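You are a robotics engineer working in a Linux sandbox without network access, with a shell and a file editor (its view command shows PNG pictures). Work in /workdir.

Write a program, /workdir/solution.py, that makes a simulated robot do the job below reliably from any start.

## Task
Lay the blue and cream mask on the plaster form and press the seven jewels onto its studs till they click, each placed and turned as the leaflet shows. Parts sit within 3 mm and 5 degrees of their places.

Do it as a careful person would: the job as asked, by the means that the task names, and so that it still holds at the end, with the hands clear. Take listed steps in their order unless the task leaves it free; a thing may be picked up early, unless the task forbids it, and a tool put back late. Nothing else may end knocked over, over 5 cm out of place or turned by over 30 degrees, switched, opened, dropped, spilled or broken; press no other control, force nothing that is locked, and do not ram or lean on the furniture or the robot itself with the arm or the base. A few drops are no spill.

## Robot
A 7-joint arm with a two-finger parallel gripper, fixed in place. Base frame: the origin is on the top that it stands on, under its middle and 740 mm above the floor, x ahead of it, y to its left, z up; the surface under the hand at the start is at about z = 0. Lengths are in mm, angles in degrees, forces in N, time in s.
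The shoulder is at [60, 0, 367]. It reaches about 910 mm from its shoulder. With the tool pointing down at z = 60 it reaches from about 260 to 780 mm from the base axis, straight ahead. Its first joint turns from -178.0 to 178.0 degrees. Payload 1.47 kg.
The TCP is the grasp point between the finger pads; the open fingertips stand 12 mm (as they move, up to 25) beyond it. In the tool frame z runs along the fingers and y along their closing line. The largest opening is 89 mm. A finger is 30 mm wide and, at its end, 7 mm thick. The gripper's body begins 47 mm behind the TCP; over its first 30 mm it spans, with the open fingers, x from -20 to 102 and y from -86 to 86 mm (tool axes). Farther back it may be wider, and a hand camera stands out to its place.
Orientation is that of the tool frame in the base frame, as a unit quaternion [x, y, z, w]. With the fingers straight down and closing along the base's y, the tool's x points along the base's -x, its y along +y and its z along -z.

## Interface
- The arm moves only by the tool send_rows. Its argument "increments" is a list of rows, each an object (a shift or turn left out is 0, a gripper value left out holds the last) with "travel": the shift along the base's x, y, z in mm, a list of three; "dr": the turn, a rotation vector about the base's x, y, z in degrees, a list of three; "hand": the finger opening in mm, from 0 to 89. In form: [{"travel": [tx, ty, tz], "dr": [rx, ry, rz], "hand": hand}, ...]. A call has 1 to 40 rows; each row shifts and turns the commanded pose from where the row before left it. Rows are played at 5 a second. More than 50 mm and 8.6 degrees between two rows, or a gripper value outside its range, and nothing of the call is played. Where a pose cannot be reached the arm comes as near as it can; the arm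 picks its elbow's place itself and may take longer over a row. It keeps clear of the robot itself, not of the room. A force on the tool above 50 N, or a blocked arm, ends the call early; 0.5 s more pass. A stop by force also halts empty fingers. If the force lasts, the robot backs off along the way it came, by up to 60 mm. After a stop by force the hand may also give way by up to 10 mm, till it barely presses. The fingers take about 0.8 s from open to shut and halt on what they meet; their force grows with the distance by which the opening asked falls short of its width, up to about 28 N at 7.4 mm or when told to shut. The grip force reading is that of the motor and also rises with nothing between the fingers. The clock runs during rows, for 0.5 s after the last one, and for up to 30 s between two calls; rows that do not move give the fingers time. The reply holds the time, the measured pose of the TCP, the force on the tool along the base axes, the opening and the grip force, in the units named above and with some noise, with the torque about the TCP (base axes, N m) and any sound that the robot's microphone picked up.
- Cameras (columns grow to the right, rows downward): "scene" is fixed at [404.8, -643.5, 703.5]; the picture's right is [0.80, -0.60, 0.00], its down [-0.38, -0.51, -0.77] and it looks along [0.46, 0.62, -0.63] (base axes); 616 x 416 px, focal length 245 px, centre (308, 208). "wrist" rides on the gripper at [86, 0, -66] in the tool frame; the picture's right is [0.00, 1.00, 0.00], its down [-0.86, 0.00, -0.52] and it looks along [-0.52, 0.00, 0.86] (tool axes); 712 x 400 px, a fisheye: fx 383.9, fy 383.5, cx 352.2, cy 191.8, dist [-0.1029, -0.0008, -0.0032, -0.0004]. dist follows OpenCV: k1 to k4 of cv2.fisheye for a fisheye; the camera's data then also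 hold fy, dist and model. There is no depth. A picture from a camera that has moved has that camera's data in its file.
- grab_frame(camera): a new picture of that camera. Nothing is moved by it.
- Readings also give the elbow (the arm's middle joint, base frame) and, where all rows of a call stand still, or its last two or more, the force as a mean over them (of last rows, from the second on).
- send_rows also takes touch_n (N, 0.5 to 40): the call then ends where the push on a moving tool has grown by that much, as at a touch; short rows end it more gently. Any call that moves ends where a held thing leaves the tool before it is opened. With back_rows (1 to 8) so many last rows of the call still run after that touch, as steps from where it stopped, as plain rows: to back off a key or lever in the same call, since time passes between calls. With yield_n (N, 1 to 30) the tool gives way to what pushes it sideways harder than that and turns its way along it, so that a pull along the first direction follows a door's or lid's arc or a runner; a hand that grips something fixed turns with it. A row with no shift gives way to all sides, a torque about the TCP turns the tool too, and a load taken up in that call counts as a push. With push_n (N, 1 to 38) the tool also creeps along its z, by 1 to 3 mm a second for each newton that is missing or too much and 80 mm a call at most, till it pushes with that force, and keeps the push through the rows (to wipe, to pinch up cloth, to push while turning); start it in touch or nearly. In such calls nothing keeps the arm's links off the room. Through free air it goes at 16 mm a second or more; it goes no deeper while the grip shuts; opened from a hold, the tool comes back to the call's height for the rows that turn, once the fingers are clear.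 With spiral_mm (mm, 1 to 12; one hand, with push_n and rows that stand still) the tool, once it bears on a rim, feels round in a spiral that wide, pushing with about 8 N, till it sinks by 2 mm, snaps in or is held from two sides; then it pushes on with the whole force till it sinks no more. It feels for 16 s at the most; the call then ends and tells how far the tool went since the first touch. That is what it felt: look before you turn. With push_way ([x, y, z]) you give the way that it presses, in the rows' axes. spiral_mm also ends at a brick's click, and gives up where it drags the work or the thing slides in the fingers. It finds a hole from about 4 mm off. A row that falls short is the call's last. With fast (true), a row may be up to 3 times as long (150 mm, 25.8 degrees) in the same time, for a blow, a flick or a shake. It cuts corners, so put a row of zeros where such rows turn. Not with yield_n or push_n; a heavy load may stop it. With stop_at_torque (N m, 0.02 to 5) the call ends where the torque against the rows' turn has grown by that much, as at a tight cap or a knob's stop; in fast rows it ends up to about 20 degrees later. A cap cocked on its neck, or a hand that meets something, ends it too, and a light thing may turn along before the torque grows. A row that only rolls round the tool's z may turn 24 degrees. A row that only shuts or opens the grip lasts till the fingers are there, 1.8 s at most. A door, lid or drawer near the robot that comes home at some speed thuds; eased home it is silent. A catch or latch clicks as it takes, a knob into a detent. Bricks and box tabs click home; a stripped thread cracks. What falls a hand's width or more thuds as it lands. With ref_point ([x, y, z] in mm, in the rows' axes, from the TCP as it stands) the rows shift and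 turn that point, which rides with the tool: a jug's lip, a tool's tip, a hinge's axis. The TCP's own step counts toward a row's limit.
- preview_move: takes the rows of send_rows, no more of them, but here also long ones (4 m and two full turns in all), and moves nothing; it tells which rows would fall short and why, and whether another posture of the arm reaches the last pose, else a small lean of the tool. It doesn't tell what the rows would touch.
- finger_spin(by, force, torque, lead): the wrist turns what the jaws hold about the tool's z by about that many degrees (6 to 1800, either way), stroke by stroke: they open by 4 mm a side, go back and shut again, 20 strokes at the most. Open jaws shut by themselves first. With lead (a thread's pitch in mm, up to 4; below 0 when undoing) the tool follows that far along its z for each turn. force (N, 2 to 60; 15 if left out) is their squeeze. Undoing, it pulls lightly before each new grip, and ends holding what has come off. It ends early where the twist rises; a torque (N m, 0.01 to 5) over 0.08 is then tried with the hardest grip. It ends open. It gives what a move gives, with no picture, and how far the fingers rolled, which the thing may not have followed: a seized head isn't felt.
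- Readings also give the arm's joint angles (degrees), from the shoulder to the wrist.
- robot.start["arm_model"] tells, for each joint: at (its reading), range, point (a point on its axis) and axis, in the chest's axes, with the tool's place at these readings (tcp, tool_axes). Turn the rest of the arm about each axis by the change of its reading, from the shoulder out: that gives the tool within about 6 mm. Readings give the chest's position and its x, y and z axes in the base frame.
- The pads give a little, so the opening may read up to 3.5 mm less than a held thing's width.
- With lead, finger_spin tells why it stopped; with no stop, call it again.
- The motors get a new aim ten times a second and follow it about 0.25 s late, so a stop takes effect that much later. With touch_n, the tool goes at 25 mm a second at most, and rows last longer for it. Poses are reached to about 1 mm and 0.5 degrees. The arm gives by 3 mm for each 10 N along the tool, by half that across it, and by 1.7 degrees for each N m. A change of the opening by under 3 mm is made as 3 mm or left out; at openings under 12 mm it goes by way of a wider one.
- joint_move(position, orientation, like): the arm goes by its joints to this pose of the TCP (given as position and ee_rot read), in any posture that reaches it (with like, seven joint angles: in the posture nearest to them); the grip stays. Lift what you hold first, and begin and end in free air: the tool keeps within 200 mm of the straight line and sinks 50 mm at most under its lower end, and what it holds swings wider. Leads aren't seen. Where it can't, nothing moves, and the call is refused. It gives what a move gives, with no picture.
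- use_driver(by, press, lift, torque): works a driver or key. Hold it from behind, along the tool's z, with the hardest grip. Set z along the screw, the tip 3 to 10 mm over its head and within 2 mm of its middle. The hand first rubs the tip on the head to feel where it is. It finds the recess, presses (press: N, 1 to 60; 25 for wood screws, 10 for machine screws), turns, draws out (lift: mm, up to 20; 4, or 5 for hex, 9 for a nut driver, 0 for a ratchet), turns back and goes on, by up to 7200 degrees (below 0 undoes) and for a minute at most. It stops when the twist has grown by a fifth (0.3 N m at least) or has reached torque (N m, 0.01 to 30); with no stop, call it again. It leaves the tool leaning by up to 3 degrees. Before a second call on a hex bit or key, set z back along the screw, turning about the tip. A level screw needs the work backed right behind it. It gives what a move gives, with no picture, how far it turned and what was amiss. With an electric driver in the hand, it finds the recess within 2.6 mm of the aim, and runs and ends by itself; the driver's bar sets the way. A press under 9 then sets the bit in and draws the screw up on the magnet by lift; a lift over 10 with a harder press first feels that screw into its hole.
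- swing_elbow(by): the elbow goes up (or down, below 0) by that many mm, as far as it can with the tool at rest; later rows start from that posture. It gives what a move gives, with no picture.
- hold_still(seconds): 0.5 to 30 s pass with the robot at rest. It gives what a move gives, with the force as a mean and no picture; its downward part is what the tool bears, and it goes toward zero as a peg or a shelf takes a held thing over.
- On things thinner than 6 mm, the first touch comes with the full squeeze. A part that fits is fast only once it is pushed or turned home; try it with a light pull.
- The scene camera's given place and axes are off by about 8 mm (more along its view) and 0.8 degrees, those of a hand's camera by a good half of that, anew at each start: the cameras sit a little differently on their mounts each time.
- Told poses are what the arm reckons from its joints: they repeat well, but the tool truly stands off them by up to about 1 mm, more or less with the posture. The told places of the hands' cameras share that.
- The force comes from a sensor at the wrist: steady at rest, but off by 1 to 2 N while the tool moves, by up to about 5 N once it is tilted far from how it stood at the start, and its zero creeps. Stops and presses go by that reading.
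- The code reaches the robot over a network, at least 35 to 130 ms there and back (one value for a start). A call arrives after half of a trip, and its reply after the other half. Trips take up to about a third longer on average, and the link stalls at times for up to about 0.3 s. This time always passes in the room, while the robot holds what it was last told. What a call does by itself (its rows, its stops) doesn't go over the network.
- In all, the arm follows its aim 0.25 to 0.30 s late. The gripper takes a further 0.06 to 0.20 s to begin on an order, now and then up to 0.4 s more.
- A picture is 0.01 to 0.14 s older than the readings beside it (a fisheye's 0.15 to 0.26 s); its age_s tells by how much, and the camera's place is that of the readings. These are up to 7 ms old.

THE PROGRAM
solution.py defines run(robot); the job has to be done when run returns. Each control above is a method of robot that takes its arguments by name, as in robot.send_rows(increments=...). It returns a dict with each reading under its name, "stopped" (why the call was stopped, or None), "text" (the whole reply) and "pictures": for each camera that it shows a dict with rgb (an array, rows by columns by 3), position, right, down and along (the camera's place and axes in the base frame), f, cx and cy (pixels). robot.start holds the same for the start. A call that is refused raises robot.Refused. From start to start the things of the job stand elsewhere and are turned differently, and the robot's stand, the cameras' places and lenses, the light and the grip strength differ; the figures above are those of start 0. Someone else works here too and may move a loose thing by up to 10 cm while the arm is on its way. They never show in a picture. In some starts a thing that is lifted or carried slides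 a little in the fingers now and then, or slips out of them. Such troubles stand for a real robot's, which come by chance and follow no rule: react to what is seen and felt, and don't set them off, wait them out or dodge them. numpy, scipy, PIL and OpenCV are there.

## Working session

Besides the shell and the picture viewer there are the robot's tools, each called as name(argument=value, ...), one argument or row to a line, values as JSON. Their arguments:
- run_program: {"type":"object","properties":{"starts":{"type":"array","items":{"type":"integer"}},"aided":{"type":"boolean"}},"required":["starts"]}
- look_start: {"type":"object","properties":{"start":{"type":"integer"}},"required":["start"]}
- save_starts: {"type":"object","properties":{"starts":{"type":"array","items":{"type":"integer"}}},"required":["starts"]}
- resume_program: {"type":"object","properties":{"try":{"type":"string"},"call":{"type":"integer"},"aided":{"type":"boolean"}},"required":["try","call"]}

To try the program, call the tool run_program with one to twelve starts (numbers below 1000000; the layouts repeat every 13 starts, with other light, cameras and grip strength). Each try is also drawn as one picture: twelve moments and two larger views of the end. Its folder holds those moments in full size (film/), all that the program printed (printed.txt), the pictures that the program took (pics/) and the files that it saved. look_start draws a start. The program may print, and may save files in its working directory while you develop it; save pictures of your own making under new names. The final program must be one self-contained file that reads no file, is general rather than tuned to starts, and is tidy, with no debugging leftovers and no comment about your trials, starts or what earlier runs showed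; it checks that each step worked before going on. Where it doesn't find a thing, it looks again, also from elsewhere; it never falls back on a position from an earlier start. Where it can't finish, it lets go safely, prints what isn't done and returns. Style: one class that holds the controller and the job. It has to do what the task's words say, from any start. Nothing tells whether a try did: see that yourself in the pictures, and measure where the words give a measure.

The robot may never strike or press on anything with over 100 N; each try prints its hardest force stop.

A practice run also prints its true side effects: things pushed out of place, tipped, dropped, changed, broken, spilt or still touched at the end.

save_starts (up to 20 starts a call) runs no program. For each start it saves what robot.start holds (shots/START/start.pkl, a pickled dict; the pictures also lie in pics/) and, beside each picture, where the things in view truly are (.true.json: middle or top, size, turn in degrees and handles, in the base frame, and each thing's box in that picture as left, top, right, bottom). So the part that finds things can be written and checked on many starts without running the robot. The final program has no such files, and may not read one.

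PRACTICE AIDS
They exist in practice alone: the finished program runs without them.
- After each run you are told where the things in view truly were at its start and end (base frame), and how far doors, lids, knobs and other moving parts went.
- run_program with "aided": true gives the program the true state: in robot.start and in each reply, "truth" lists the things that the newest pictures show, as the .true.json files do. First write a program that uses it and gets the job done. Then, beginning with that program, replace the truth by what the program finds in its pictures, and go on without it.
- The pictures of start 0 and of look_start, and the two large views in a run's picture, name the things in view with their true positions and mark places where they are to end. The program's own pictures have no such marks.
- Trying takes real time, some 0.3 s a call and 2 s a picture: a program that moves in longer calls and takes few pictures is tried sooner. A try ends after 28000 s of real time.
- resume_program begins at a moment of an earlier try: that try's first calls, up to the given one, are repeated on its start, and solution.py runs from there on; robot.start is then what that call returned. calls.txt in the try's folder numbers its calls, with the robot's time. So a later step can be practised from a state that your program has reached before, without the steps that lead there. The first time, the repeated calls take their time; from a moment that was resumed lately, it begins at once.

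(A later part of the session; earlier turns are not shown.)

```bash
cd /workdir; cat src/p2_arm.py src/p3_camera.py
```

```text
    # ------------------------------------------------------------------ the arm's geometry

    def chain(self, joints):
        """Tool poses, joint points and joint axes for a stack of joint angles."""
        model = self.arm
        rotation, shift = np.tile(np.eye(3), (len(joints), 1, 1)), np.zeros((len(joints), 3))
        points, axes = [], []
        for angle, point, axis in zip((joints - model.zero).T, model.points, model.axes):
            points.append(rotation @ point + shift)
            axes.append(rotation @ axis)
            rotation = rotation @ turn(axis, angle)
            shift = points[-1] - rotation @ point
        return frame(rotation, shift) @ model.tool, np.stack(points, 1), np.stack(axes, 1)

    def correction(self, joints, poses, rest):
        """The least joint steps toward the poses, beside the steps in rest; and how far off the tool is."""
        tool, points, axes = self.chain(joints)
        miss = np.c_[(poses[:, :3, 3] - tool[:, :3, 3]) / 300,
                     np.radians(turn_vector(poses[:, :3, :3] @ np.swapaxes(tool[:, :3, :3], 1, 2)))]
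        slopes = np.concatenate([np.cross(axes, tool[:, None, :3, 3] - points) / 300, axes], 2)
        wanted = miss - np.einsum("nji,nj->ni", slopes, np.radians(rest))
        normal = np.swapaxes(slopes, 1, 2) @ slopes + 1e-3 * np.eye(6)
        step = rest + np.degrees(slopes @ np.linalg.solve(normal, wanted[..., None]))[..., 0]
        return step * np.minimum(1, 20 / (np.abs(step).max(1, keepdims=True) + 1e-9)), np.linalg.norm(miss, axis=1)

    def sweep(self, poses):
        """The joint angles that the arm, moving as little as it can, goes through along tool poses."""
        track = [self.joints[None]]
        for pose in poses:
            joints = track[-1]
            for _ in range(3):
                joints = joints + self.correction(joints, pose[None], 0 * joints)[0]
            track.append(joints)
        return np.vstack(track)

    def postures(self, poses):
        """Elbow-up joint angles for a stack of tool poses, and which of them can be taken."""
        joints = np.tile([0.0, 20, 0, 110, 0, 50, 0], (len(poses), 1))
        joints[:, 0] = azimuth(poses[:, :3, 3] - 250 * poses[:, :3, 2] - SHOULDER)
        across = np.einsum("nij,ni->nj", self.chain(joints)[0][:, :3, :3], poses[:, :3, 0])
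        joints[:, 6] = azimuth(across)
        for count in range(28):
            step, miss = self.correction(joints, poses, -joints * [0, 0, 0.4, 0, 0.15, 0, 0] * (count < 20))
            joints += step
            joints[:, :6] = np.clip(joints[:, :6], [-170, -100, -90, 22, -150, -80], [170, 110, 90, 176, 150, 150])
        joints[:, 6] = wrapped(joints[:, 6])
        return joints, (miss < 2e-3) & (np.abs(joints[:, 6]) < 163)

    # ------------------------------------------------------------------ room to move

    def distance(self, points, ignore=()):
        """Distance from points to the wall, the table and the known things on it."""
        reach = np.minimum(points[..., 2], box_distance(points, *STAND_PLATE) - 4)
        for x, y, radius, top in STAND_POSTS:
            aside = np.hypot(points[..., 0] - x, points[..., 1] - y) - radius
            reach = np.minimum(reach, np.maximum(aside, points[..., 2] - top))
        if self.board is not None:
            local = place(inverse(self.board), points)
            reach = np.minimum(reach, box_distance(local, (*-BOARD_HALF, -50), (*BOARD_HALF, BOARD_TOP)))
            reach = np.minimum(reach, WALL_BEHIND - local[..., 1])
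        if self.leaflet is None:
            reach = np.minimum(reach, points[..., 2] - LEAFLET_TOP)
        else:
            x, y, z = np.moveaxis(place(inverse(self.leaflet.pose), points), -1, 0)
            lean = np.radians(LEAFLET_LEAN)
            front = z * np.sin(lean) - y * np.cos(lean)
            reach = np.minimum(reach, np.max([front, np.abs(x) - self.leaflet.half, z - LEAFLET_TOP - 10], 0) - 5)
        if self.form is not None:
            reach = np.minimum(reach, form_distance(place(inverse(self.form), points)))
        if self.mask is not None and "mask" not in ignore:
            reach = np.minimum(reach, mask_distance(place(inverse(self.mask), points), self.set))
        for jewel in self.loose:
            near = np.abs(points - jewel.pose[:3, 3]).max(-1) < 110
            if near.any() and not any(jewel is other for other in ignore):
                local = place(inverse(jewel.pose), points[near])
                reach[near] = np.minimum(reach[near], jewel_distance(local, jewel.kind or "red") - jewel.doubt)
        return reach

    def off_board(self, points):
        """How far points lie outside the board's edge."""
        return np.max(np.abs(place(inverse(self.board), points)[..., :2]) - BOARD_HALF, -1)

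    def height_over_floor(self, points, room=0.0):
        """How far each set of points can sink till one has just its room over the board or the table."""
        return (points[..., 2] - room - BOARD_TOP * (self.off_board(points) < room)).min(-1)

    def clearance(self, poses, opening, ignore=()):
        """Least spare room of the hand at each pose."""
        points, room = hand_shape(opening)
        return (self.distance(place(poses, points), ignore) - room).min(-1)

    def arm_clearance(self, joints):
        """Least spare room of the forearm and the wrist in each posture."""
        _, pivots, axes = self.chain(joints)
        forearm = pivots[:, None, 5] - axes[:, None, 4] * np.array([0, 70, 140, 210, 280])[:, None]
        return self.distance(np.hstack([forearm, forearm[:, :3] + 55 * axes[:, None, 5]])).min(-1) - 58

    def workable(self, poses, opening, spare, ignore=()):
        """Which of the poses the arm can take with that much spare room."""
        joints, fine = self.postures(poses)
        return fine & (self.clearance(poses, opening, ignore) >= spare) & (self.arm_clearance(joints) >= 15)

    def room_to_reach(self, grasps, openings, spare, ignore=()):
        """Spare room of the hand on its way in to each grasp; -inf where there is too little or no reach."""
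        room = np.full(len(grasps), np.inf)
        for back, opening in [(0, opening) for opening in openings] + [(back, max(openings)) for back in (12, 25)]:
            left = room >= spare
            room[left] = np.minimum(room[left], self.clearance(grasps[left] @ frame(origin=-back * Z), opening, ignore))
        for back in (-3, HOVER):
            left = np.flatnonzero(room >= spare)
            if len(left):
                poses = grasps[left] @ frame(origin=-back * Z)
                room[left[~self.workable(poses, max(openings), spare + min(back, 4) - 1, ignore)]] = -np.inf
        return np.where(room >= spare, room, -np.inf)

    # ------------------------------------------------------------------ moving

    def note(self, reply):
        self.reply = reply
        self.tool = frame(Rotation.from_quat(reply["ee_rot"]).as_matrix(), reply["position"])
        self.joints = np.array(reply["joint angles"], float)
        self.opening = reply["gripper_width"]
        for sound in re.findall("snap|click|pop", str(reply.get("heard"))):
            self.clicked = sound != "pop"
        if "left the tool" in str(reply.get("stopped")):
            print("What was held has slipped out of the fingers.")
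        return reply

    def steps_through(self, poses, stride, swing=8.0):
        """Shifts and turns, none longer than a stride and a swing, from where the tool stands through the poses."""
        steps, last = [], self.tool
        for pose in poses:
            step = np.r_[pose[:3, 3] - last[:3, 3], turn_vector(pose[:3, :3] @ last[:3, :3].T)]
            count = int(np.ceil(max(np.linalg.norm(step[:3]) / stride, np.linalg.norm(step[3:]) / swing, 1e-9)))
            steps += [step / count] * count
            last = pose
        return steps

    def rows_through(self, poses, stride, swing=8.0):
        return [{"travel": step[:3].tolist(), "dr": step[3:].tolist()}
                for step in self.steps_through(poses, stride, swing)]

    def play(self, rows, **options):
        """Send rows; false if they were stopped."""
        for start in range(0, len(rows), 40):
            if self.note(self.robot.send_rows(increments=rows[start:start + 40], **options))["stopped"]:
                return False
        return True

    def glide(self, pose, stride=20.0, **options):
        """Go straight to a pose; false if the move was stopped."""
        return self.play(self.rows_through([pose], stride), **options)

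    def settle_at(self, pose):
        """Take out what is left of the way to a pose close by."""
        for _ in range(3):
            off, askew = gap_between(self.tool, pose)
            if off < 0.25 and askew < 0.25:
                break
            self.glide(pose, 5.0)

    def grip(self, opening):
        self.note(self.robot.send_rows(increments=[{"hand": float(opening)}]))
        self.note(self.robot.hold_still(seconds=0.5))

    def spread(self, opening):
        """Set the empty fingers to an opening, rising first till they have room for that."""
        if abs(opening - self.opening) < 2:
            return
        poses = shifted(self.tool, np.outer(np.arange(0, 101, 10), Z))
        room = np.min([self.clearance(poses, width) for width in np.linspace(self.opening, opening, 9)], 0)
        rise = np.argmax(np.minimum(room, 8))
        if room[rise] > 2 and (rise == 0 or self.glide(poses[rise], 10.0)):
            self.grip(opening)

    def route(self, goal, onward):
        """Tool poses along a way to the goal that is free for the hand, its load and the arm, or None."""
        ends = np.array([self.tool, goal])
        outward = (ends[:, :3, 3] - SHOULDER) * [1, 1, 0]
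        span = np.linalg.norm(outward, axis=1)
        for height, least in lattice((0, 110, 160, 220, 290, 350), (0, 370)[:1 + (span.min() < 350)]):
            wanted = np.maximum(np.clip(span, 300, 520) if height > 200 else span, least)
            rise = np.maximum(height - ends[:, 2, 3], 0)
            raised = shifted(ends, rise[:, None] * Z + unit(outward) * (wanted - span)[:, None])
            (start, end), fine = self.postures(raised)
            if not fine[1]:
                continue
            if not fine[0]:
                start = self.joints
            probe = self.chain(np.linspace(start, end, 21))[0]
            steps = np.array([gap_between(a, b) for a, b in zip(probe, probe[1:])]).max(0) * 20
            path = self.chain(np.linspace(start, end, 2 + int(max(steps[0] / PACE, steps[1] / 7.8))))[0]
            ramps = [shifted(end, np.linspace(0, 1, 9)[:, None] * (top - end)[:3, 3]) for end, top in zip(ends, raised)]
            at_ends, way = self.room_with_load(ends), [raised[0], *path[1:-1], raised[1], goal]
            if (all(self.room_with_load(ramp).min() >= min(here - 0.5, 4) for ramp, here in zip(ramps, at_ends))
                    and self.room_with_load(path).min() >= min(at_ends.min() - 0.5 if height == 0 else 12, 12)
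                    and self.arm_follows(way + [shifted(goal, onward)])):
                return way
        return None

    def room_with_load(self, poses):
        spare = self.clearance(poses, self.opening)
        if self.load is not None:
            spare = np.minimum(spare, self.distance(place(poses, self.load)).min(-1))
        return spare

    def arm_follows(self, way):
        """Whether the arm, from its present posture, stays within its ranges and clear of things."""
        joints = self.sweep(list(accumulate(self.steps_through(way, PACE + 2, 8.4), nudged, initial=self.tool)))
        room = self.arm_clearance(joints)
        return (room.min() >= min(room[0] - 1, 8) and gap_between(self.chain(joints[-1:])[0][0], way[-1])[0] < 2
                and np.all((joints > self.arm.ranges[:, 0] + 1) & (joints < self.arm.ranges[:, 1] - 1)))

    def travel(self, goals, onward=0 * Z, astray=130):
        """Go to the first of the goals that has a free way, with that shift after it; gives it, or None."""
        goals = np.reshape(goals, (-1, 4, 4))
        for again in (False, True):
            if again or self.elbow_astray() > astray:
                self.straighten()
            way = first(self.route(goal, onward) for goal in goals[:None if again else 2])
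            if way:
                if not self.play(self.rows_through(way, PACE + 2, 8.4)):
                    return None
                off, askew = gap_between(self.tool, way[-1])
                if off < 4 and askew < 2:
                    return way[-1]
        return None

    def elbow_astray(self):
        """How far the elbow stands from where the elbow-up posture would have it."""
        elbows = self.chain(np.array([self.joints, self.postures(self.tool[None])[0][0]]))[1][:, 3]
        return np.linalg.norm(elbows[0] - elbows[1])

    def straighten(self):
        """Bring the arm into its elbow-up posture, well above the table."""
        here = self.tool[:3, 3]
        outward = (here - SHOULDER) * [1, 1, 0]
        spot = SHOULDER + unit(outward) * np.clip(np.linalg.norm(outward), 330, 430) + max(here[2], 300) * Z
        self.play(self.rows_through([shifted(self.tool, max(200 - here[2], 0) * Z),
                                     frame(self.tool[:3, :3], spot)], PACE))
        side = np.clip(wrapped(azimuth(self.tool[:3, 0]) - azimuth(outward)), -120, 120)
        for rise, share in lattice((0, 80), (1, 0.5, 0, -0.5, -1)):
            pose = frame(hand_turn(azimuth(outward) + share * side), spot + rise * Z)
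            with suppress(self.robot.Refused):
                self.note(self.robot.joint_move(
                    position=pose[:3, 3].tolist(), orientation=Rotation.from_matrix(pose[:3, :3]).as_quat().tolist(),
                    like=self.postures(pose[None])[0][0].tolist()))
                return

    # ------------------------------------------------------------------ the hand camera

    def snap(self):
        self.note(self.robot.hold_still(seconds=0.5))
        return self.view_of(self.robot.grab_frame(camera="wrist")["pictures"]["wrist"])

    def view_of(self, shot):
        """A picture with its camera, and the pixels that are neither lens rim nor hand."""
        view = SimpleNamespace(
            rgb=shot["rgb"].astype(np.float32), tool=self.tool, colours={}, dist=np.array(shot["dist"]),
            focus=np.array([shot["f"], shot["fy"]]), centre=np.array([shot["cx"], shot["cy"]]))
        view.light = (view.rgb / 255) ** 2.2
        rows, columns = np.indices(view.rgb.shape[:2])
        view.seen = (np.hypot(columns - view.centre[0], rows - view.centre[1]) < 0.86 * shot["f"]).astype(np.float32)
        view.seen[[0, -1]] = 0
        points = hand_shape(self.opening)[0]
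        for side in (1, -1):
            finger = points[(side * points[:, 1] > 0) & (points[:, 2] > -45)]
            hull = cv2.convexHull(self.project(view, place(self.tool, finger)).astype(np.int32))
            cv2.fillConvexPoly(view.seen, hull, 0)
            cv2.polylines(view.seen, [hull], True, 0, 8 if self.calibrated else 50)
        return view

    def colour(self, view, name):
        """How much each pixel has that colour, from 0 to 1."""
        if name not in view.colours:
            level = cv2.GaussianBlur(view.rgb, (0, 0), 0.6) * np.float32(100 * np.exp(BOARD_TINT) / self.white)
            log = np.log(level + 6)
            spot = np.clip((log[..., [0, 2]] - log[..., 1:2] + 2) * 50, 0, 200)
            lit = np.clip((level.max(-1) - 14) / 12, 0, 1)
            view.colours[name] = cv2.remap(self.chart[name], np.ascontiguousarray(spot), None, cv2.INTER_LINEAR) * lit
        return view.colours[name]

    def eye(self, view):
        return (view.tool @ self.camera)[:3, 3]

    def project(self, view, points):
        local = place(inverse(view.tool @ self.camera), points)
        aside = np.hypot(local[..., 0], local[..., 1]) + 1e-9
        angle = np.minimum(np.arctan2(aside, local[..., 2]), 1.4)
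        bent = angle * np.polyval([*view.dist[::-1], 1], angle ** 2)
        return view.centre + view.focus * local[..., :2] * (bent / aside)[..., None]

    def visible(self, view, points):
        """Which points are in the picture, hidden neither by the hand nor by the robot's stand."""
        clear, sight = sample(view.seen, self.project(view, points)) > 0.99, self.eye(view) - points
        for level in np.linspace(STAND_PLATE[0][2], STAND_PLATE[1][2], 3):
            crossing = points + sight * np.clip((level - points[..., 2:]) / sight[..., 2:], 0, 1)
            clear &= box_distance(crossing, *STAND_PLATE) > 6
        return clear

    def covered(self, view, bodies):
        """1 at the pixels that any of the convex bodies covers, each given by its corners."""
        image = np.zeros_like(view.seen)
        for corners in bodies:
            cv2.fillConvexPoly(image, cv2.convexHull(self.project(view, corners).round().astype(np.int32)), 1)
        return image

    def from_above(self, views, images, points, shown=repeat(True)):
        """What the images show at the points, the nearest and steepest views first; 0 where unseen."""
        total, weights = 0, 0.002
        for view, image, clear in zip(views, images, shown):
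            sight = self.eye(view) - points
            weight = (clear & self.visible(view, points)) * (300 * sight[..., 2] / (sight ** 2).sum(-1)) ** 3
            total, weights = total + sample(image, self.project(view, points)) * weight, weights + weight
        return np.float32(total / weights)

    def layer(self, views, name, points):
        """1 where the points have that colour, -1 where they have another, 0 where unseen."""
        return self.from_above(views, [2 * self.colour(view, name) - 1 for view in views], points)

    def trace(self, view, image, points, onward, contrast, reach):
        """The nearest strong edges across the model's: their pixels, normals and strength."""
        pixels = self.project(view, points)
        along = unit(self.project(view, points + 0.1 * unit(onward)) - pixels)
        normal, blur = along[:, ::-1] * [1, -1], max(0.7, reach / 8)
        steps = np.arange(-reach - 3, reach + 3.1, 0.5)
        line = pixels[:, None] + steps[:, None] * normal[:, None]
        profile = np.atleast_3d(np.mean([sample(image, line + side * along[:, None]) for side in (-1, 0, 1)], 0))
        slope = 5 * blur * ndimage.gaussian_filter1d(profile, 2 * blur, axis=1, order=1, mode="nearest")
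        rise = np.linalg.norm(slope, axis=-1) if contrast is None else np.einsum("nsc,nc->ns", slope, contrast)
        rise = rise / np.sqrt(profile.mean((1, 2))[:, None] + 0.02)
        best = np.argmax((rise * np.exp(-0.5 * (steps / reach) ** 2))[:, 3:-3], 1) + 3
        best += np.argmax(np.take_along_axis(rise, best[:, None] + np.arange(-2, 3), 1), 1) - 2
        before, peak, after = np.take_along_axis(rise, best[:, None] + np.arange(-1, 2), 1).T
        offset = steps[best] + 0.25 * np.clip((after - before) / (2 * peak - before - after + 1e-9), -2, 2)
        return pixels + offset[:, None] * normal, normal, peak * (peak >= np.maximum(before, after))

    def fit(self, views, pose, edges, reaches, firm=LOOSE, colour=None):
        """Fit a model's edges to the pictures. Gives the pose and the share of edges that agree."""
        def misses(step):
            moved = nudged(pose, step)
            return np.concatenate([((self.project(view, place(moved, local)) - pixels) * normal).sum(1)
                                   for view, local, pixels, normal in marks])

        def softened(step, scale):
            miss = misses(step)
            return np.r_[np.sign(miss) * scale * np.sqrt(np.log1p((miss / scale) ** 2)), step * firm]

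        step = np.zeros(6)
        for reach in reaches:
            moved, marks, expected = nudged(pose, step), [], 0
            for view in views:
                local, onward, contrast = edges(place(inverse(moved), self.eye(view)))
                points, image = place(moved, local), view.light
                if colour:
                    image, contrast = self.colour(view, colour), -np.ones((len(local), 1))
                pixels, normal, strength = self.trace(view, image, points, onward @ moved[:3, :3].T, contrast, reach)
                shown = self.visible(view, points)
                keep = shown & (strength > (0.3 if colour else 0.05))
                marks.append((view, local[keep], pixels[keep], normal[keep]))
                expected += shown.sum()
            step = least_squares(softened, step, args=(max(0.5, reach / 4),), max_nfev=12).x
        return nudged(pose, step), np.sum(np.abs(misses(step)) < 1) / max(expected, 40)

    def calibrate(self, views):
        """Find how the camera sits on the hand from the open fingers, which stand still in all the pictures."""
        blend = copy(views[-1])
        blend.light, blend.seen = np.mean([view.light for view in views], 0), np.ones_like(blend.seen)
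        fits = [self.fit([blend], blend.tool, finger_edges, (reach, 20, 12, 8, 4, 2, 2), 10 * LOOSE)
                for reach in (20, 40, 60)]
        hand, agreement = max(fits, key=lambda fit: fit[1])
        if agreement > 0.85:
            self.camera, self.calibrated = inverse(hand) @ blend.tool @ self.camera, True

    def viewpoints(self, target, distance, width):
        """Workable tool poses that show the target from that far, and how much of it each shows."""
        side, slant = lattice(np.arange(-150, 151, 30), (-35, -18, 0, 18, 35)).T
        rotation = hand_turn(azimuth(target - SHOULDER) + side, slant - 31.15)
        poses = frame(rotation, target - rotation @ (LENS + distance * SIGHT))
        poses = poses[self.workable(poses, self.opening, 14) & (self.room_with_load(poses) >= 14)]
        ends = target + width * np.array([0 * X, X, -X, Y, -Y])[:, None]
        sight = place(poses, LENS)[:, None, None] - ends
        lines = ends + unit(sight) * np.linspace(50, distance, 10)[:, None]
        return poses, (self.distance(lines).min(-1) > 0).mean(-1)

    def look(self, target, distance, width=10, others=()):
        """A picture of the target: from above, or from as unlike the other views as may be."""
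        for farther in (1, 1.3, 1.7):
            poses, shown = self.viewpoints(target, distance * farther, width)
            if not np.any(shown > 0.5):
                continue
            sights = poses[:, :3, :3] @ SIGHT
            swing = np.linalg.norm(turn_vector(poses[:, :3, :3] @ self.tool[:3, :3].T), axis=1)
            merit = -np.degrees(np.arccos(np.clip(-sights[:, 2], -1, 1)))
            if others:
                merit = np.min([60 * np.linalg.norm(sights - other.tool[:3, :3] @ SIGHT, axis=1)
                                + 12 * np.linalg.norm(poses[:, :3, 1] - other.tool[:3, 1], axis=1)
                                for other in others], 0)
            flatness = np.maximum(145 - tilt_of(poses), 0)
            if self.travel(poses[np.argsort(0.12 * swing + 0.8 * flatness - merit - 200 * shown)][:6]) is not None:
                return self.snap()
        return None

    def views_of(self, target, distance, width, count, views=()):
        views = list(views)
        for _ in range(count - len(views)):
            view = self.look(target, distance, width, views)
            views += [view] if view is not None else []
        return views
```

```bash
cd /workdir; cat src/p4_survey.py src/p6_mask.py
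```

```text
    # ------------------------------------------------------------------ finding the big things

    def overlook(self, target):
        """A picture of a spot from higher than anything on the table, and from near the robot."""
        outward = (target - SHOULDER) * [1, 1, 0]
        span = np.linalg.norm(outward)
        bearing, reach = lattice(azimuth(outward) + np.array([0, -20, 20]),
                                 np.clip(span, (330, 400, 470), (450, 480, 510))).T
        rotations = hand_turn(bearing, -31.15 - np.degrees(np.arctan2(span - reach, OVERLOOK)))
        eyes = SHOULDER + reach[:, None] * (turn(Z, bearing) @ X) + OVERLOOK * Z
        self.travel(frame(rotations, eyes - rotations @ LENS))
        return self.snap()

    def place_board(self, views):
        """Fit the board, the least red of all large surfaces; false if none is in the pictures."""
        logs = [np.log(cv2.blur(view.rgb, (5, 5)) + 4) for view in views]
        lit = [(view.seen > 0) & (log[..., 1] > np.median(log[..., 1]) - 0.7) for view, log in zip(views, logs)]
        tints = [log[..., [0, 2]] - log[..., 1:2] for log in logs]
        pool = np.vstack([tint[where] for tint, where in zip(tints, lit)])
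        own = np.median(pool[pool[:, 0] < np.percentile(pool[:, 0], 5)], 0)
        images = [np.clip((0.1 - np.linalg.norm(tint - own, axis=-1)) / 0.03, -1, 1) * where
                  for tint, where in zip(tints, lit)]
        floor = floor_grid(frame(origin=SHOULDER), (1100, 1100), 8)
        layers = [self.from_above(views, images, floor + BOARD_TOP * Z)]

        def stencil(x, y):
            outside = np.maximum(np.abs(x) - BOARD_HALF[0], np.abs(y) - BOARD_HALF[1])
            return [np.clip(-outside / 4, -1, 1) * (outside < 50)]

        pose, score = best_spot(layers, floor, stencil, 490, np.arange(0, 180, 3))
        if score < 15000:
            return False
        pose, _ = best_spot(layers, floor, stencil, 490, azimuth(pose[:3, 0]) + np.arange(-2, 2.1, 0.5))
        self.board = pose @ frame(turn(Z, 180 * (pose[:3, 1] @ pose[:3, 3] < 0)))
        inside = place(self.board, lattice(np.arange(-380, 381, 10), np.arange(-110, 111, 10), (BOARD_TOP,)))
        colours = []
        for view, image in zip(views, images):
            pixels = self.project(view, inside)
            colours.append(sample(view.rgb, pixels)[sample(image, pixels) > 0.5])
        self.white = np.median(np.vstack(colours), 0)
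        return True

    def find_board(self):
        """Find the board and take pictures that cover it."""
        views, facing = [self.view_of(self.robot.start["pictures"]["wrist"])], azimuth(self.tool[:3, 3] - SHOULDER)
        for swing in (0, 60, -60, 120, -120, 180):
            if self.place_board(views):
                break
            views.append(self.overlook(SHOULDER + turn(Z, facing + swing) @ (500 * X)))
        for _ in range(3):
            if self.board is None:
                raise RuntimeError("the board was not found")
            before = self.board
            self.overview = self.cover_board()
            views += self.overview
            self.calibrate(views)
            self.place_board(views)
            if self.calibrated and gap_between(before, self.board)[0] < 120:
                break
        if not self.calibrated:
            raise RuntimeError("the fingers were not found in the hand camera's pictures")
        self.measure_board()

    def measure_board(self, close_views=()):
        views = [*close_views, *self.overview]
        pose, _ = self.fit(views, self.board, board_edges, (12, 6), 30 * LEVEL, "board")
        self.board = levelled(self.fit(views, pose, board_edges, (4, 2), 30 * LEVEL)[0], 0)

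    def cover_board(self):
        spots = place(self.board, np.outer((-290, 0, 290), X))
        if np.linalg.norm(spots[0] - self.tool[:3, 3]) > np.linalg.norm(spots[-1] - self.tool[:3, 3]):
            spots = spots[::-1]
        return [self.overlook(spot) for spot in spots]

    def place_leaflet(self, views):
        """Find the lower edge of the leaflet that stands behind the board."""
        floor = floor_grid(self.board @ frame(origin=(0, 205, 0)), (600, 72), 3)
        layer = (self.layer(views, "pale", floor) - self.layer(views, "wood", floor)) / 2

        def stencil(x, y):
            return [np.where((np.abs(x) < LEAFLET_HALF) & (y > 0), 1, -1) * (np.abs(y) < 24) * (np.abs(x) < 250)]

        pose, score = best_spot([layer], floor, stencil, 255, azimuth(self.board[:3, 0]) + np.arange(-12, 12.1, 1))
        self.leaflet = SimpleNamespace(pose=pose, half=LEAFLET_HALF + 5)
        if score < 9000:
            self.leaflet = SimpleNamespace(pose=self.board @ frame(origin=(0, 155, 0)), half=400)

    def work_floor(self, height, cell, centre, half):
        """A level grid round a pose, and which of its points are not on the leaflet."""
        floor = floor_grid(centre, half, cell) + height * Z
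        x, y, _ = np.moveaxis(place(inverse(self.leaflet.pose), floor), -1, 0)
        return floor, (y < -0.4 * height) | (np.abs(x) > self.leaflet.half + 10 + y)

    def spot_form(self, views):
        floor, free = self.work_floor(BOARD_TOP + 25, 4, self.board, np.add(SEARCHED, 30))

        def stencil(x, y):
            outside = np.maximum(np.abs(x) - FORM_HALF[0], np.abs(y) - FORM_HALF[1])
            return [np.where(outside < 0, 1, -1) * (outside < 20)]

        layer = np.where(free, self.layer(views, "pale", floor), -1)
        pose, score = best_spot([layer], floor, stencil, 140, np.arange(0, 180, 4))
        return shifted(pose, -25 * Z) if score > 14000 else None

    def brow_side(self, views, pose):
        """The form's pose turned so that its eyes, which sit below its middle, show their walls."""
        angles = np.radians(np.arange(0, 360, 10))
        ring = np.c_[19 * np.cos(angles), 8 * np.sin(angles) * np.abs(np.sin(angles)) ** 0.6]
        x, y = (FORM_EYE + ring @ turn(Z, EYE_SLANT)[:2, :2].T).T
        x, y = np.r_[x, -x], np.r_[y, y]
        rings = np.c_[x, y, FORM_TOP + arch(x) + 4]
        both, shade = [pose, pose @ frame(turn(Z, 180))], np.zeros(2)
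        for view in views:
            rough = ndimage.gaussian_gradient_magnitude(np.log(view.rgb.mean(-1) + 5), 1.8)
            shade += [sample(rough, self.project(view, place(way, rings))).mean() for way in both]
        return both[np.argmax(shade)]

    def measure_form(self, views, pose):
        """Fit the form to the pictures from a rough guess; false if it is not there."""
        pose, _ = self.fit(views[:1], pose, form_edges, (30, 15), LEVEL, "pale")
        pose, _ = self.fit(views, pose, form_edges, (30, 14, 6), LOOSE, "pale")
        pose, agreement = self.fit(views, pose, form_edges, (4, 2, 2))
        if agreement > 0.55:
            self.form = self.brow_side(views, pose)
        return agreement > 0.55

    def spot_mask(self, views):
        """Roughly where the mask lies."""
        floor, free = self.work_floor(BOARD_TOP + 27, 3, self.board, np.add(SEARCHED, 90))
        layers = [np.maximum(self.layer(views, name, floor), 0) * free for name in ("blue", "pale")]

        def stencil(x, y):
            brow, band, chin = (mask_line(index, x) for index in range(3))
            blue, cream = (y < brow) & (y > band), (y < band) & (y > chin)
            near = (np.abs(x) < 105) & (np.abs(y) < 55)
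            return [np.where(blue & (np.abs(x) < 92), 1, -0.5 * near), 0.2 * (cream - 1.0 * blue) * (np.abs(x) < 92)]

        pose, score = best_spot(layers, floor, stencil, 120, np.arange(0, 360, 5))
        return shifted(pose, -27 * Z) if score > 600 else None

    def mask_guesses(self, views, near):
        """Rough poses, the likeliest first, of a mask that lies anyhow near a point."""
        points = lattice(*[np.arange(-180, 181, 6)] * 2, np.arange(10, 130, 6)) + near * [1, 1, 0]
        votes = place(inverse(self.leaflet.pose), points)[:, 1] < 0.3 * points[:, 2] - 5
        for view in views:
            band = cv2.GaussianBlur(np.maximum(self.evidence(view, "blue")[..., 1], 0), (0, 0), 4)
            votes = votes * sample(band, self.project(view, points))
        votes *= votes > 0.2 * votes.max()
        if not votes.any():
            return
        coarse, fine = mask_skin(6.0), mask_skin(3.0)
        band = coarse[0][coarse[2] == 1].mean(0)
        yaw, lean, tilt = lattice(np.arange(0, 360, 15), np.arange(0, 360, 30), np.arange(5, 90, 18)).T
        rotations = turn(Z, lean) @ turn(X, tilt) @ turn(Z, yaw - lean)
        poses = frame(rotations, votes @ points / votes.sum() - rotations @ band)
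        fits, chance = [], np.random.default_rng(0)
        for tries in np.array_split(poses, 12):
            for spread in (16, 16, 12, 9, 6, 4, 3):
                pose = tries[np.argmax(self.likeness(views, "blue", tries, coarse)[0])]
                tries = nudged(pose, np.vstack([np.zeros(6), chance.normal(0, spread, (150, 6))]), band)
            step, cost = least_cost(lambda steps: -self.likeness(views, "blue", nudged(pose, steps, band), fine)[0],
                                    np.array([1, 1, 1, 1.5, 1.5, 1]), 1.5)
            fits.append((cost, nudged(pose, step, band)))
        yield from (pose for _, pose in sorted(fits, key=lambda fit: fit[0])[:3])

    def measure_mask(self, views, pose, firm=LOOSE, squeeze=1.0):
        """The mask's pose fitted to the pictures from a guess within a few mm, or None."""
        def edges(eye):
            points, onward, contrast = mask_edges(eye)
            sights = points[:, None] + unit(eye - points)[:, None] * np.arange(0, 40, 3)[:, None]
            bare = np.ones(len(points), bool)
            for boss, kind in self.set.items():
                bare &= jewel_distance(sights - BOSSES[boss], kind).min(1) > 1.5
            return (points + (squeeze - 1) * (points[:, 1:2] - CHEEK[1]) * Y)[bare], onward[bare], contrast[bare]

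        fits = []
        for reaches in ((5,), (20, 12, 8, 5)):
            start = self.fit(views, pose, edges, reaches, np.maximum(firm, 2 * LEVEL))[0]
            fits.append(self.fit(views, start, edges, (3, 2), firm))
        pose, agreement = max(fits, key=lambda fit: fit[1])
        return pose if agreement > 0.45 else None

    def survey(self):
        """Find the board and the leaflet, and roughly everything that lies there."""
        self.spread(WIDE_OPEN)
        self.find_board()
        self.place_leaflet(self.overview)
        self.form, self.mask = self.spot_form(self.overview), self.spot_mask(self.overview)
        self.loose = self.spot_jewels(self.overview, self.board, SEARCHED)
        self.find_form()

    def look_round(self, attempt):
        """New pictures of the whole board, from other places at each attempt."""
        if attempt == 0:
            self.overview = self.cover_board()
        else:
            side, along = lattice((-1, 1), np.linspace(-360, 360, 3 + attempt)).T
            spots = np.c_[side * along, side * (50 + 55 * attempt) - 25 * attempt, 0 * side]
            views = [self.look(spot, 330, 0) for spot in place(self.board, spots)]
            self.overview = [view for view in views if view is not None] or self.overview
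        return self.overview

    def find_form(self):
        for attempt in range(4):
            if self.form is not None:
                views = self.views_of(place(self.form, 30 * Z), 230, 60, 4)
                if len(views) > 1 and self.measure_form(views, self.form):
                    return
            self.form = self.spot_form(self.look_round(attempt))
        raise RuntimeError("the plaster form was not found")

    def find_mask(self):
        """Measure the mask from close by; look for it anew if it is not where it was."""
        self.spread(WIDE_OPEN)
        searches = 0
        for _ in range(8):
            guess = self.mask
            if guess is not None:
                views = self.views_of(place(guess, 25 * Z), 200, 60, 3)
                starts = chain([guess], self.mask_guesses(views, guess[:3, 3])) if views else ()
                self.mask = first(self.measure_mask(views, start) for start in starts)
                if self.mask is not None and gap_between(self.mask, guess)[0] < 40:
                    return views
            if self.mask is None and searches < 4:
                self.mask, searches = self.spot_mask(self.look_round(searches)), searches + 1
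        raise RuntimeError("the mask was not found")

    # ------------------------------------------------------------------ taking and leaving

    def back_off(self, way=HOVER):
        """Draw the hand back along its fingers."""
        self.glide(self.tool @ frame(origin=-way * Z), 10.0)

    def hover(self, grasp, opening):
        """Stand off a grasp with the fingers at that opening; false if that place was not reached."""
        self.spread(min(opening, self.opening))
        if self.travel(grasp @ frame(origin=-HOVER * Z), HOVER * grasp[:3, 2], 90) is None:
            return False
        if abs(opening - self.opening) > 2:
            self.grip(opening)
        return True

    def holds(self, hold):
        return hold.least < self.opening < hold.most

    def bring(self, hold, goals, drop):
        """Carry what is held to that far above one of the goals; gives the goal, or None if it is not there."""
        over = self.travel(shifted(goals, drop * Z), -drop * Z) if self.holds(hold) else None
        return shifted(over, -drop * Z) if over is not None and self.holds(hold) else None

    def take(self, grasp, hold):
        """Go in to a grasp and shut; true if a thing of the right width is held."""
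        self.glide(grasp @ frame(origin=-22 * Z), 10.0)
        if self.glide(grasp, 4.0, touch_n=7):
            self.settle_at(grasp)
        elif gap_between(self.tool, grasp)[0] < 2.5:
            self.back_off(1.0)
        if gap_between(self.tool, grasp)[0] < 3.5:
            if hold.deeper:
                self.glide(grasp @ frame(origin=hold.deeper * Z), 0.7, touch_n=3)
            self.grip(hold.shut)
            if self.holds(hold):
                return True
            self.grip(hold.wide)
        self.back_off()
        return False

    def release(self, opening):
        self.grip(opening)
        self.load = None
        self.back_off()

    # ------------------------------------------------------------------ the mask

    def mask_seat(self):
        return self.form @ frame(origin=MASK_SEAT)

    def mask_lies_home(self):
        return np.linalg.norm(place(self.mask, BOSSES) - place(self.mask_seat(), BOSSES), axis=1).max() < 3.2

    def take_mask(self, grasp, hold):
        """Take the mask by a grasp in its own frame; its pose in the tool's frame, or None."""
        if not self.hover(self.mask @ grasp, hold.wide):
            return None
        seen = self.measure_mask([self.snap()], self.mask, 20 * LEVEL)
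        if seen is None or gap_between(seen, self.mask)[0] > 6 or not self.take(seen @ grasp, hold):
            return None
        return inverse(self.tool) @ seen

    def mask_within_reach(self, grasps, hold, spare=2.0):
        return self.room_to_reach(grasps, (hold.wide, hold.width), spare, ["mask"]) > 0

    def letting_go_heights(self, cheeks):
        """For each grasp, the least height over the mask's seat where the hand has room; 0 if none."""
        heights = np.arange(1.0, 15.0)
        ends = (self.mask_seat() @ frame(origin=heights[:, None] * Z))[:, None] @ cheeks
        free = self.mask_within_reach(ends.reshape(-1, 4, 4), CHEEK_HOLD, 1.5).reshape(len(heights), -1)
        return heights[free.argmax(0)] * free.any(0)

    def towing_tracks(self, cheeks):
        """Runs of mask poses, the shortest first, that slide it to where a cheek can be gripped and level it."""
        corners, body, flat = mask_corners(), mask_skin(6.0)[0], levelled(self.mask, self.mask[2, 3])
        tilt = turn_vector(flat[:3, :3] @ self.mask[:3, :3].T)
        for span, bearing in lattice(np.arange(0, 181, 15), np.arange(0, 360, 20)):
            shifts = np.linspace(0, span, 7)[:, None] * (turn(Z, bearing) @ X)
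            sliding = shifted(self.mask, shifts)
            sink = self.height_over_floor(place(flat, corners) + shifts[-1])
            levelling = nudged(sliding[-1], np.outer(np.linspace(0.25, 1, 4), np.r_[0, 0, -sink, tilt]))
            track = np.vstack([sliding, levelling])
            points = place(track, np.vstack([corners, body]))
            heights = self.height_over_floor(place(sliding, corners))
            room = self.distance(np.maximum(points, [-np.inf, -np.inf, BOARD_TOP + 5]), ["mask"]).min(1)
            if (room.min() >= min(room[0] - 1, 2) and room[-1] >= 2 and heights.min() > min(heights[0], 0) - 3
                    and self.mask_within_reach(track[-1] @ cheeks, CHEEK_HOLD, 8.0).any()):
                yield track

    def settling_track(self):
        """Mask poses that draw a mask perched on the form over its seat, and then down onto it."""
        seat = self.mask_seat()
        off = inverse(seat) @ self.mask
        over = frame(turn(Z, -azimuth(off[:3, 0])) @ off[:3, :3], (off[2, 3] + 1) * Z)
        return np.array([self.mask, seat @ over, seat])

    def tow_mask(self, tracks, skip):
        """Draw the mask along one of the tracks by a bare stud; false if there is no way."""
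        studs = stud_grasps([boss for boss in range(len(BOSSES)) if boss not in self.set])
        studs = studs[self.mask_within_reach(self.mask @ studs, STUD_HOLD, 1.0)]
        for track in tracks if len(studs) else ():
            free = studs[[self.mask_within_reach(track @ stud, STUD_HOLD, 1.0).all() for stud in studs]]
            if len(free):
                start, end = track[0] @ free, track[-1] @ free
                pull = np.abs(np.sum(start[:, :2, 1] * (end - start)[:, :2, 3], 1))
                order = np.argsort(np.abs(free[:, 0, 3]) / 200 - pull / (pull.max() + 0.1))
                held = self.take_mask(free[order[2 * skip % len(free)]], STUD_HOLD)
                if held is not None:
                    self.play(self.rows_through(track[1:] @ inverse(held), 4.0, 3.0), touch_n=8)
                    self.mask = self.tool @ held
                    self.release(STUD_HOLD.wide)
                return True
        return False

    def carry_mask(self, grasp, height):
        """Take the mask and let it go that high over its seat; put it back if the form has gone."""
        held, form_is_there = self.take_mask(grasp, CHEEK_HOLD), True
        if held is None:
            return
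        lay, self.mask, self.load = self.tool, None, place(held, mask_corners())
        self.glide(shifted(self.tool, 25 * Z), 6.0)
        over = shifted(self.mask_seat(), 26 * Z)
        arrived = self.bring(CHEEK_HOLD, self.mask_seat() @ inverse(held), 26) is not None
        if arrived:
            view = self.snap()
            seen = self.measure_mask([view], self.tool @ held, np.full(6, 0.5), min(self.opening / CHEEK_FREE, 1))
            held = held if seen is None else inverse(self.tool) @ seen
            form_is_there = self.fit([view], self.form, form_edges, (8, 4, 2), 20 * LEVEL)[1] > 0.25
        if arrived and form_is_there:
            self.glide(over @ inverse(held), 5.0)
            self.settle_at(over @ inverse(held))
            self.glide(self.mask_seat() @ frame(origin=height * Z) @ inverse(held), 3.0, touch_n=5)
        elif self.bring(CHEEK_HOLD, lay, 25) is not None:
            self.glide(lay, 4.0, touch_n=5)
        self.mask = self.tool @ held if self.holds(CHEEK_HOLD) else levelled(self.tool @ held, BOARD_TOP + MASK_SEAT[2])
        self.release(CHEEK_HOLD.wide)
        if gap_between(self.mask, self.mask_seat())[0] < 20:
            self.mask = self.mask_seat()
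        if not form_is_there:
            self.find_form()

    def move_mask(self, skip):
        """Bring the mask to the form by a cheek; if no cheek can be gripped, tow it home or clear."""
        cheeks = cheek_grasps()
        heights = self.letting_go_heights(cheeks)
        usable = np.flatnonzero((heights > 0) & self.mask_within_reach(self.mask @ cheeks, CHEEK_HOLD))
        if len(usable):
            self.carry_mask(cheeks[usable[skip % len(usable)]], heights[usable[skip % len(usable)]])
            return
        perched = np.all(np.less(gap_between(self.mask, self.mask_seat()), 25))
        if not self.tow_mask([self.settling_track()] if perched else self.towing_tracks(cheeks[heights > 0]), skip):
            raise RuntimeError("the mask cannot be reached")

    def follow_form(self, views):
        """Measure the form anew in pictures of the mask that lies on it."""
        fits = [self.fit(views, guess, form_edges, (8, 4, 2, 2), LEVEL)
                for guess in (self.mask @ frame(origin=-MASK_SEAT), self.form)]
        pose, agreement = max(fits, key=lambda fit: fit[1])
        if agreement > 0.5:
            self.form = pose

    def lay_mask(self):
        """See to it that the mask lies home on the form; gives the pictures that show it there."""
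        for attempt in range(10):
            views = self.find_mask()
            if self.mask[2, 3] > BOARD_TOP + 6:
                self.follow_form(views)
            self.laid = self.mask_lies_home()
            if self.laid:
                return views
            self.move_mask(attempt // 2)
        raise RuntimeError("the mask does not lie home on the form")
```

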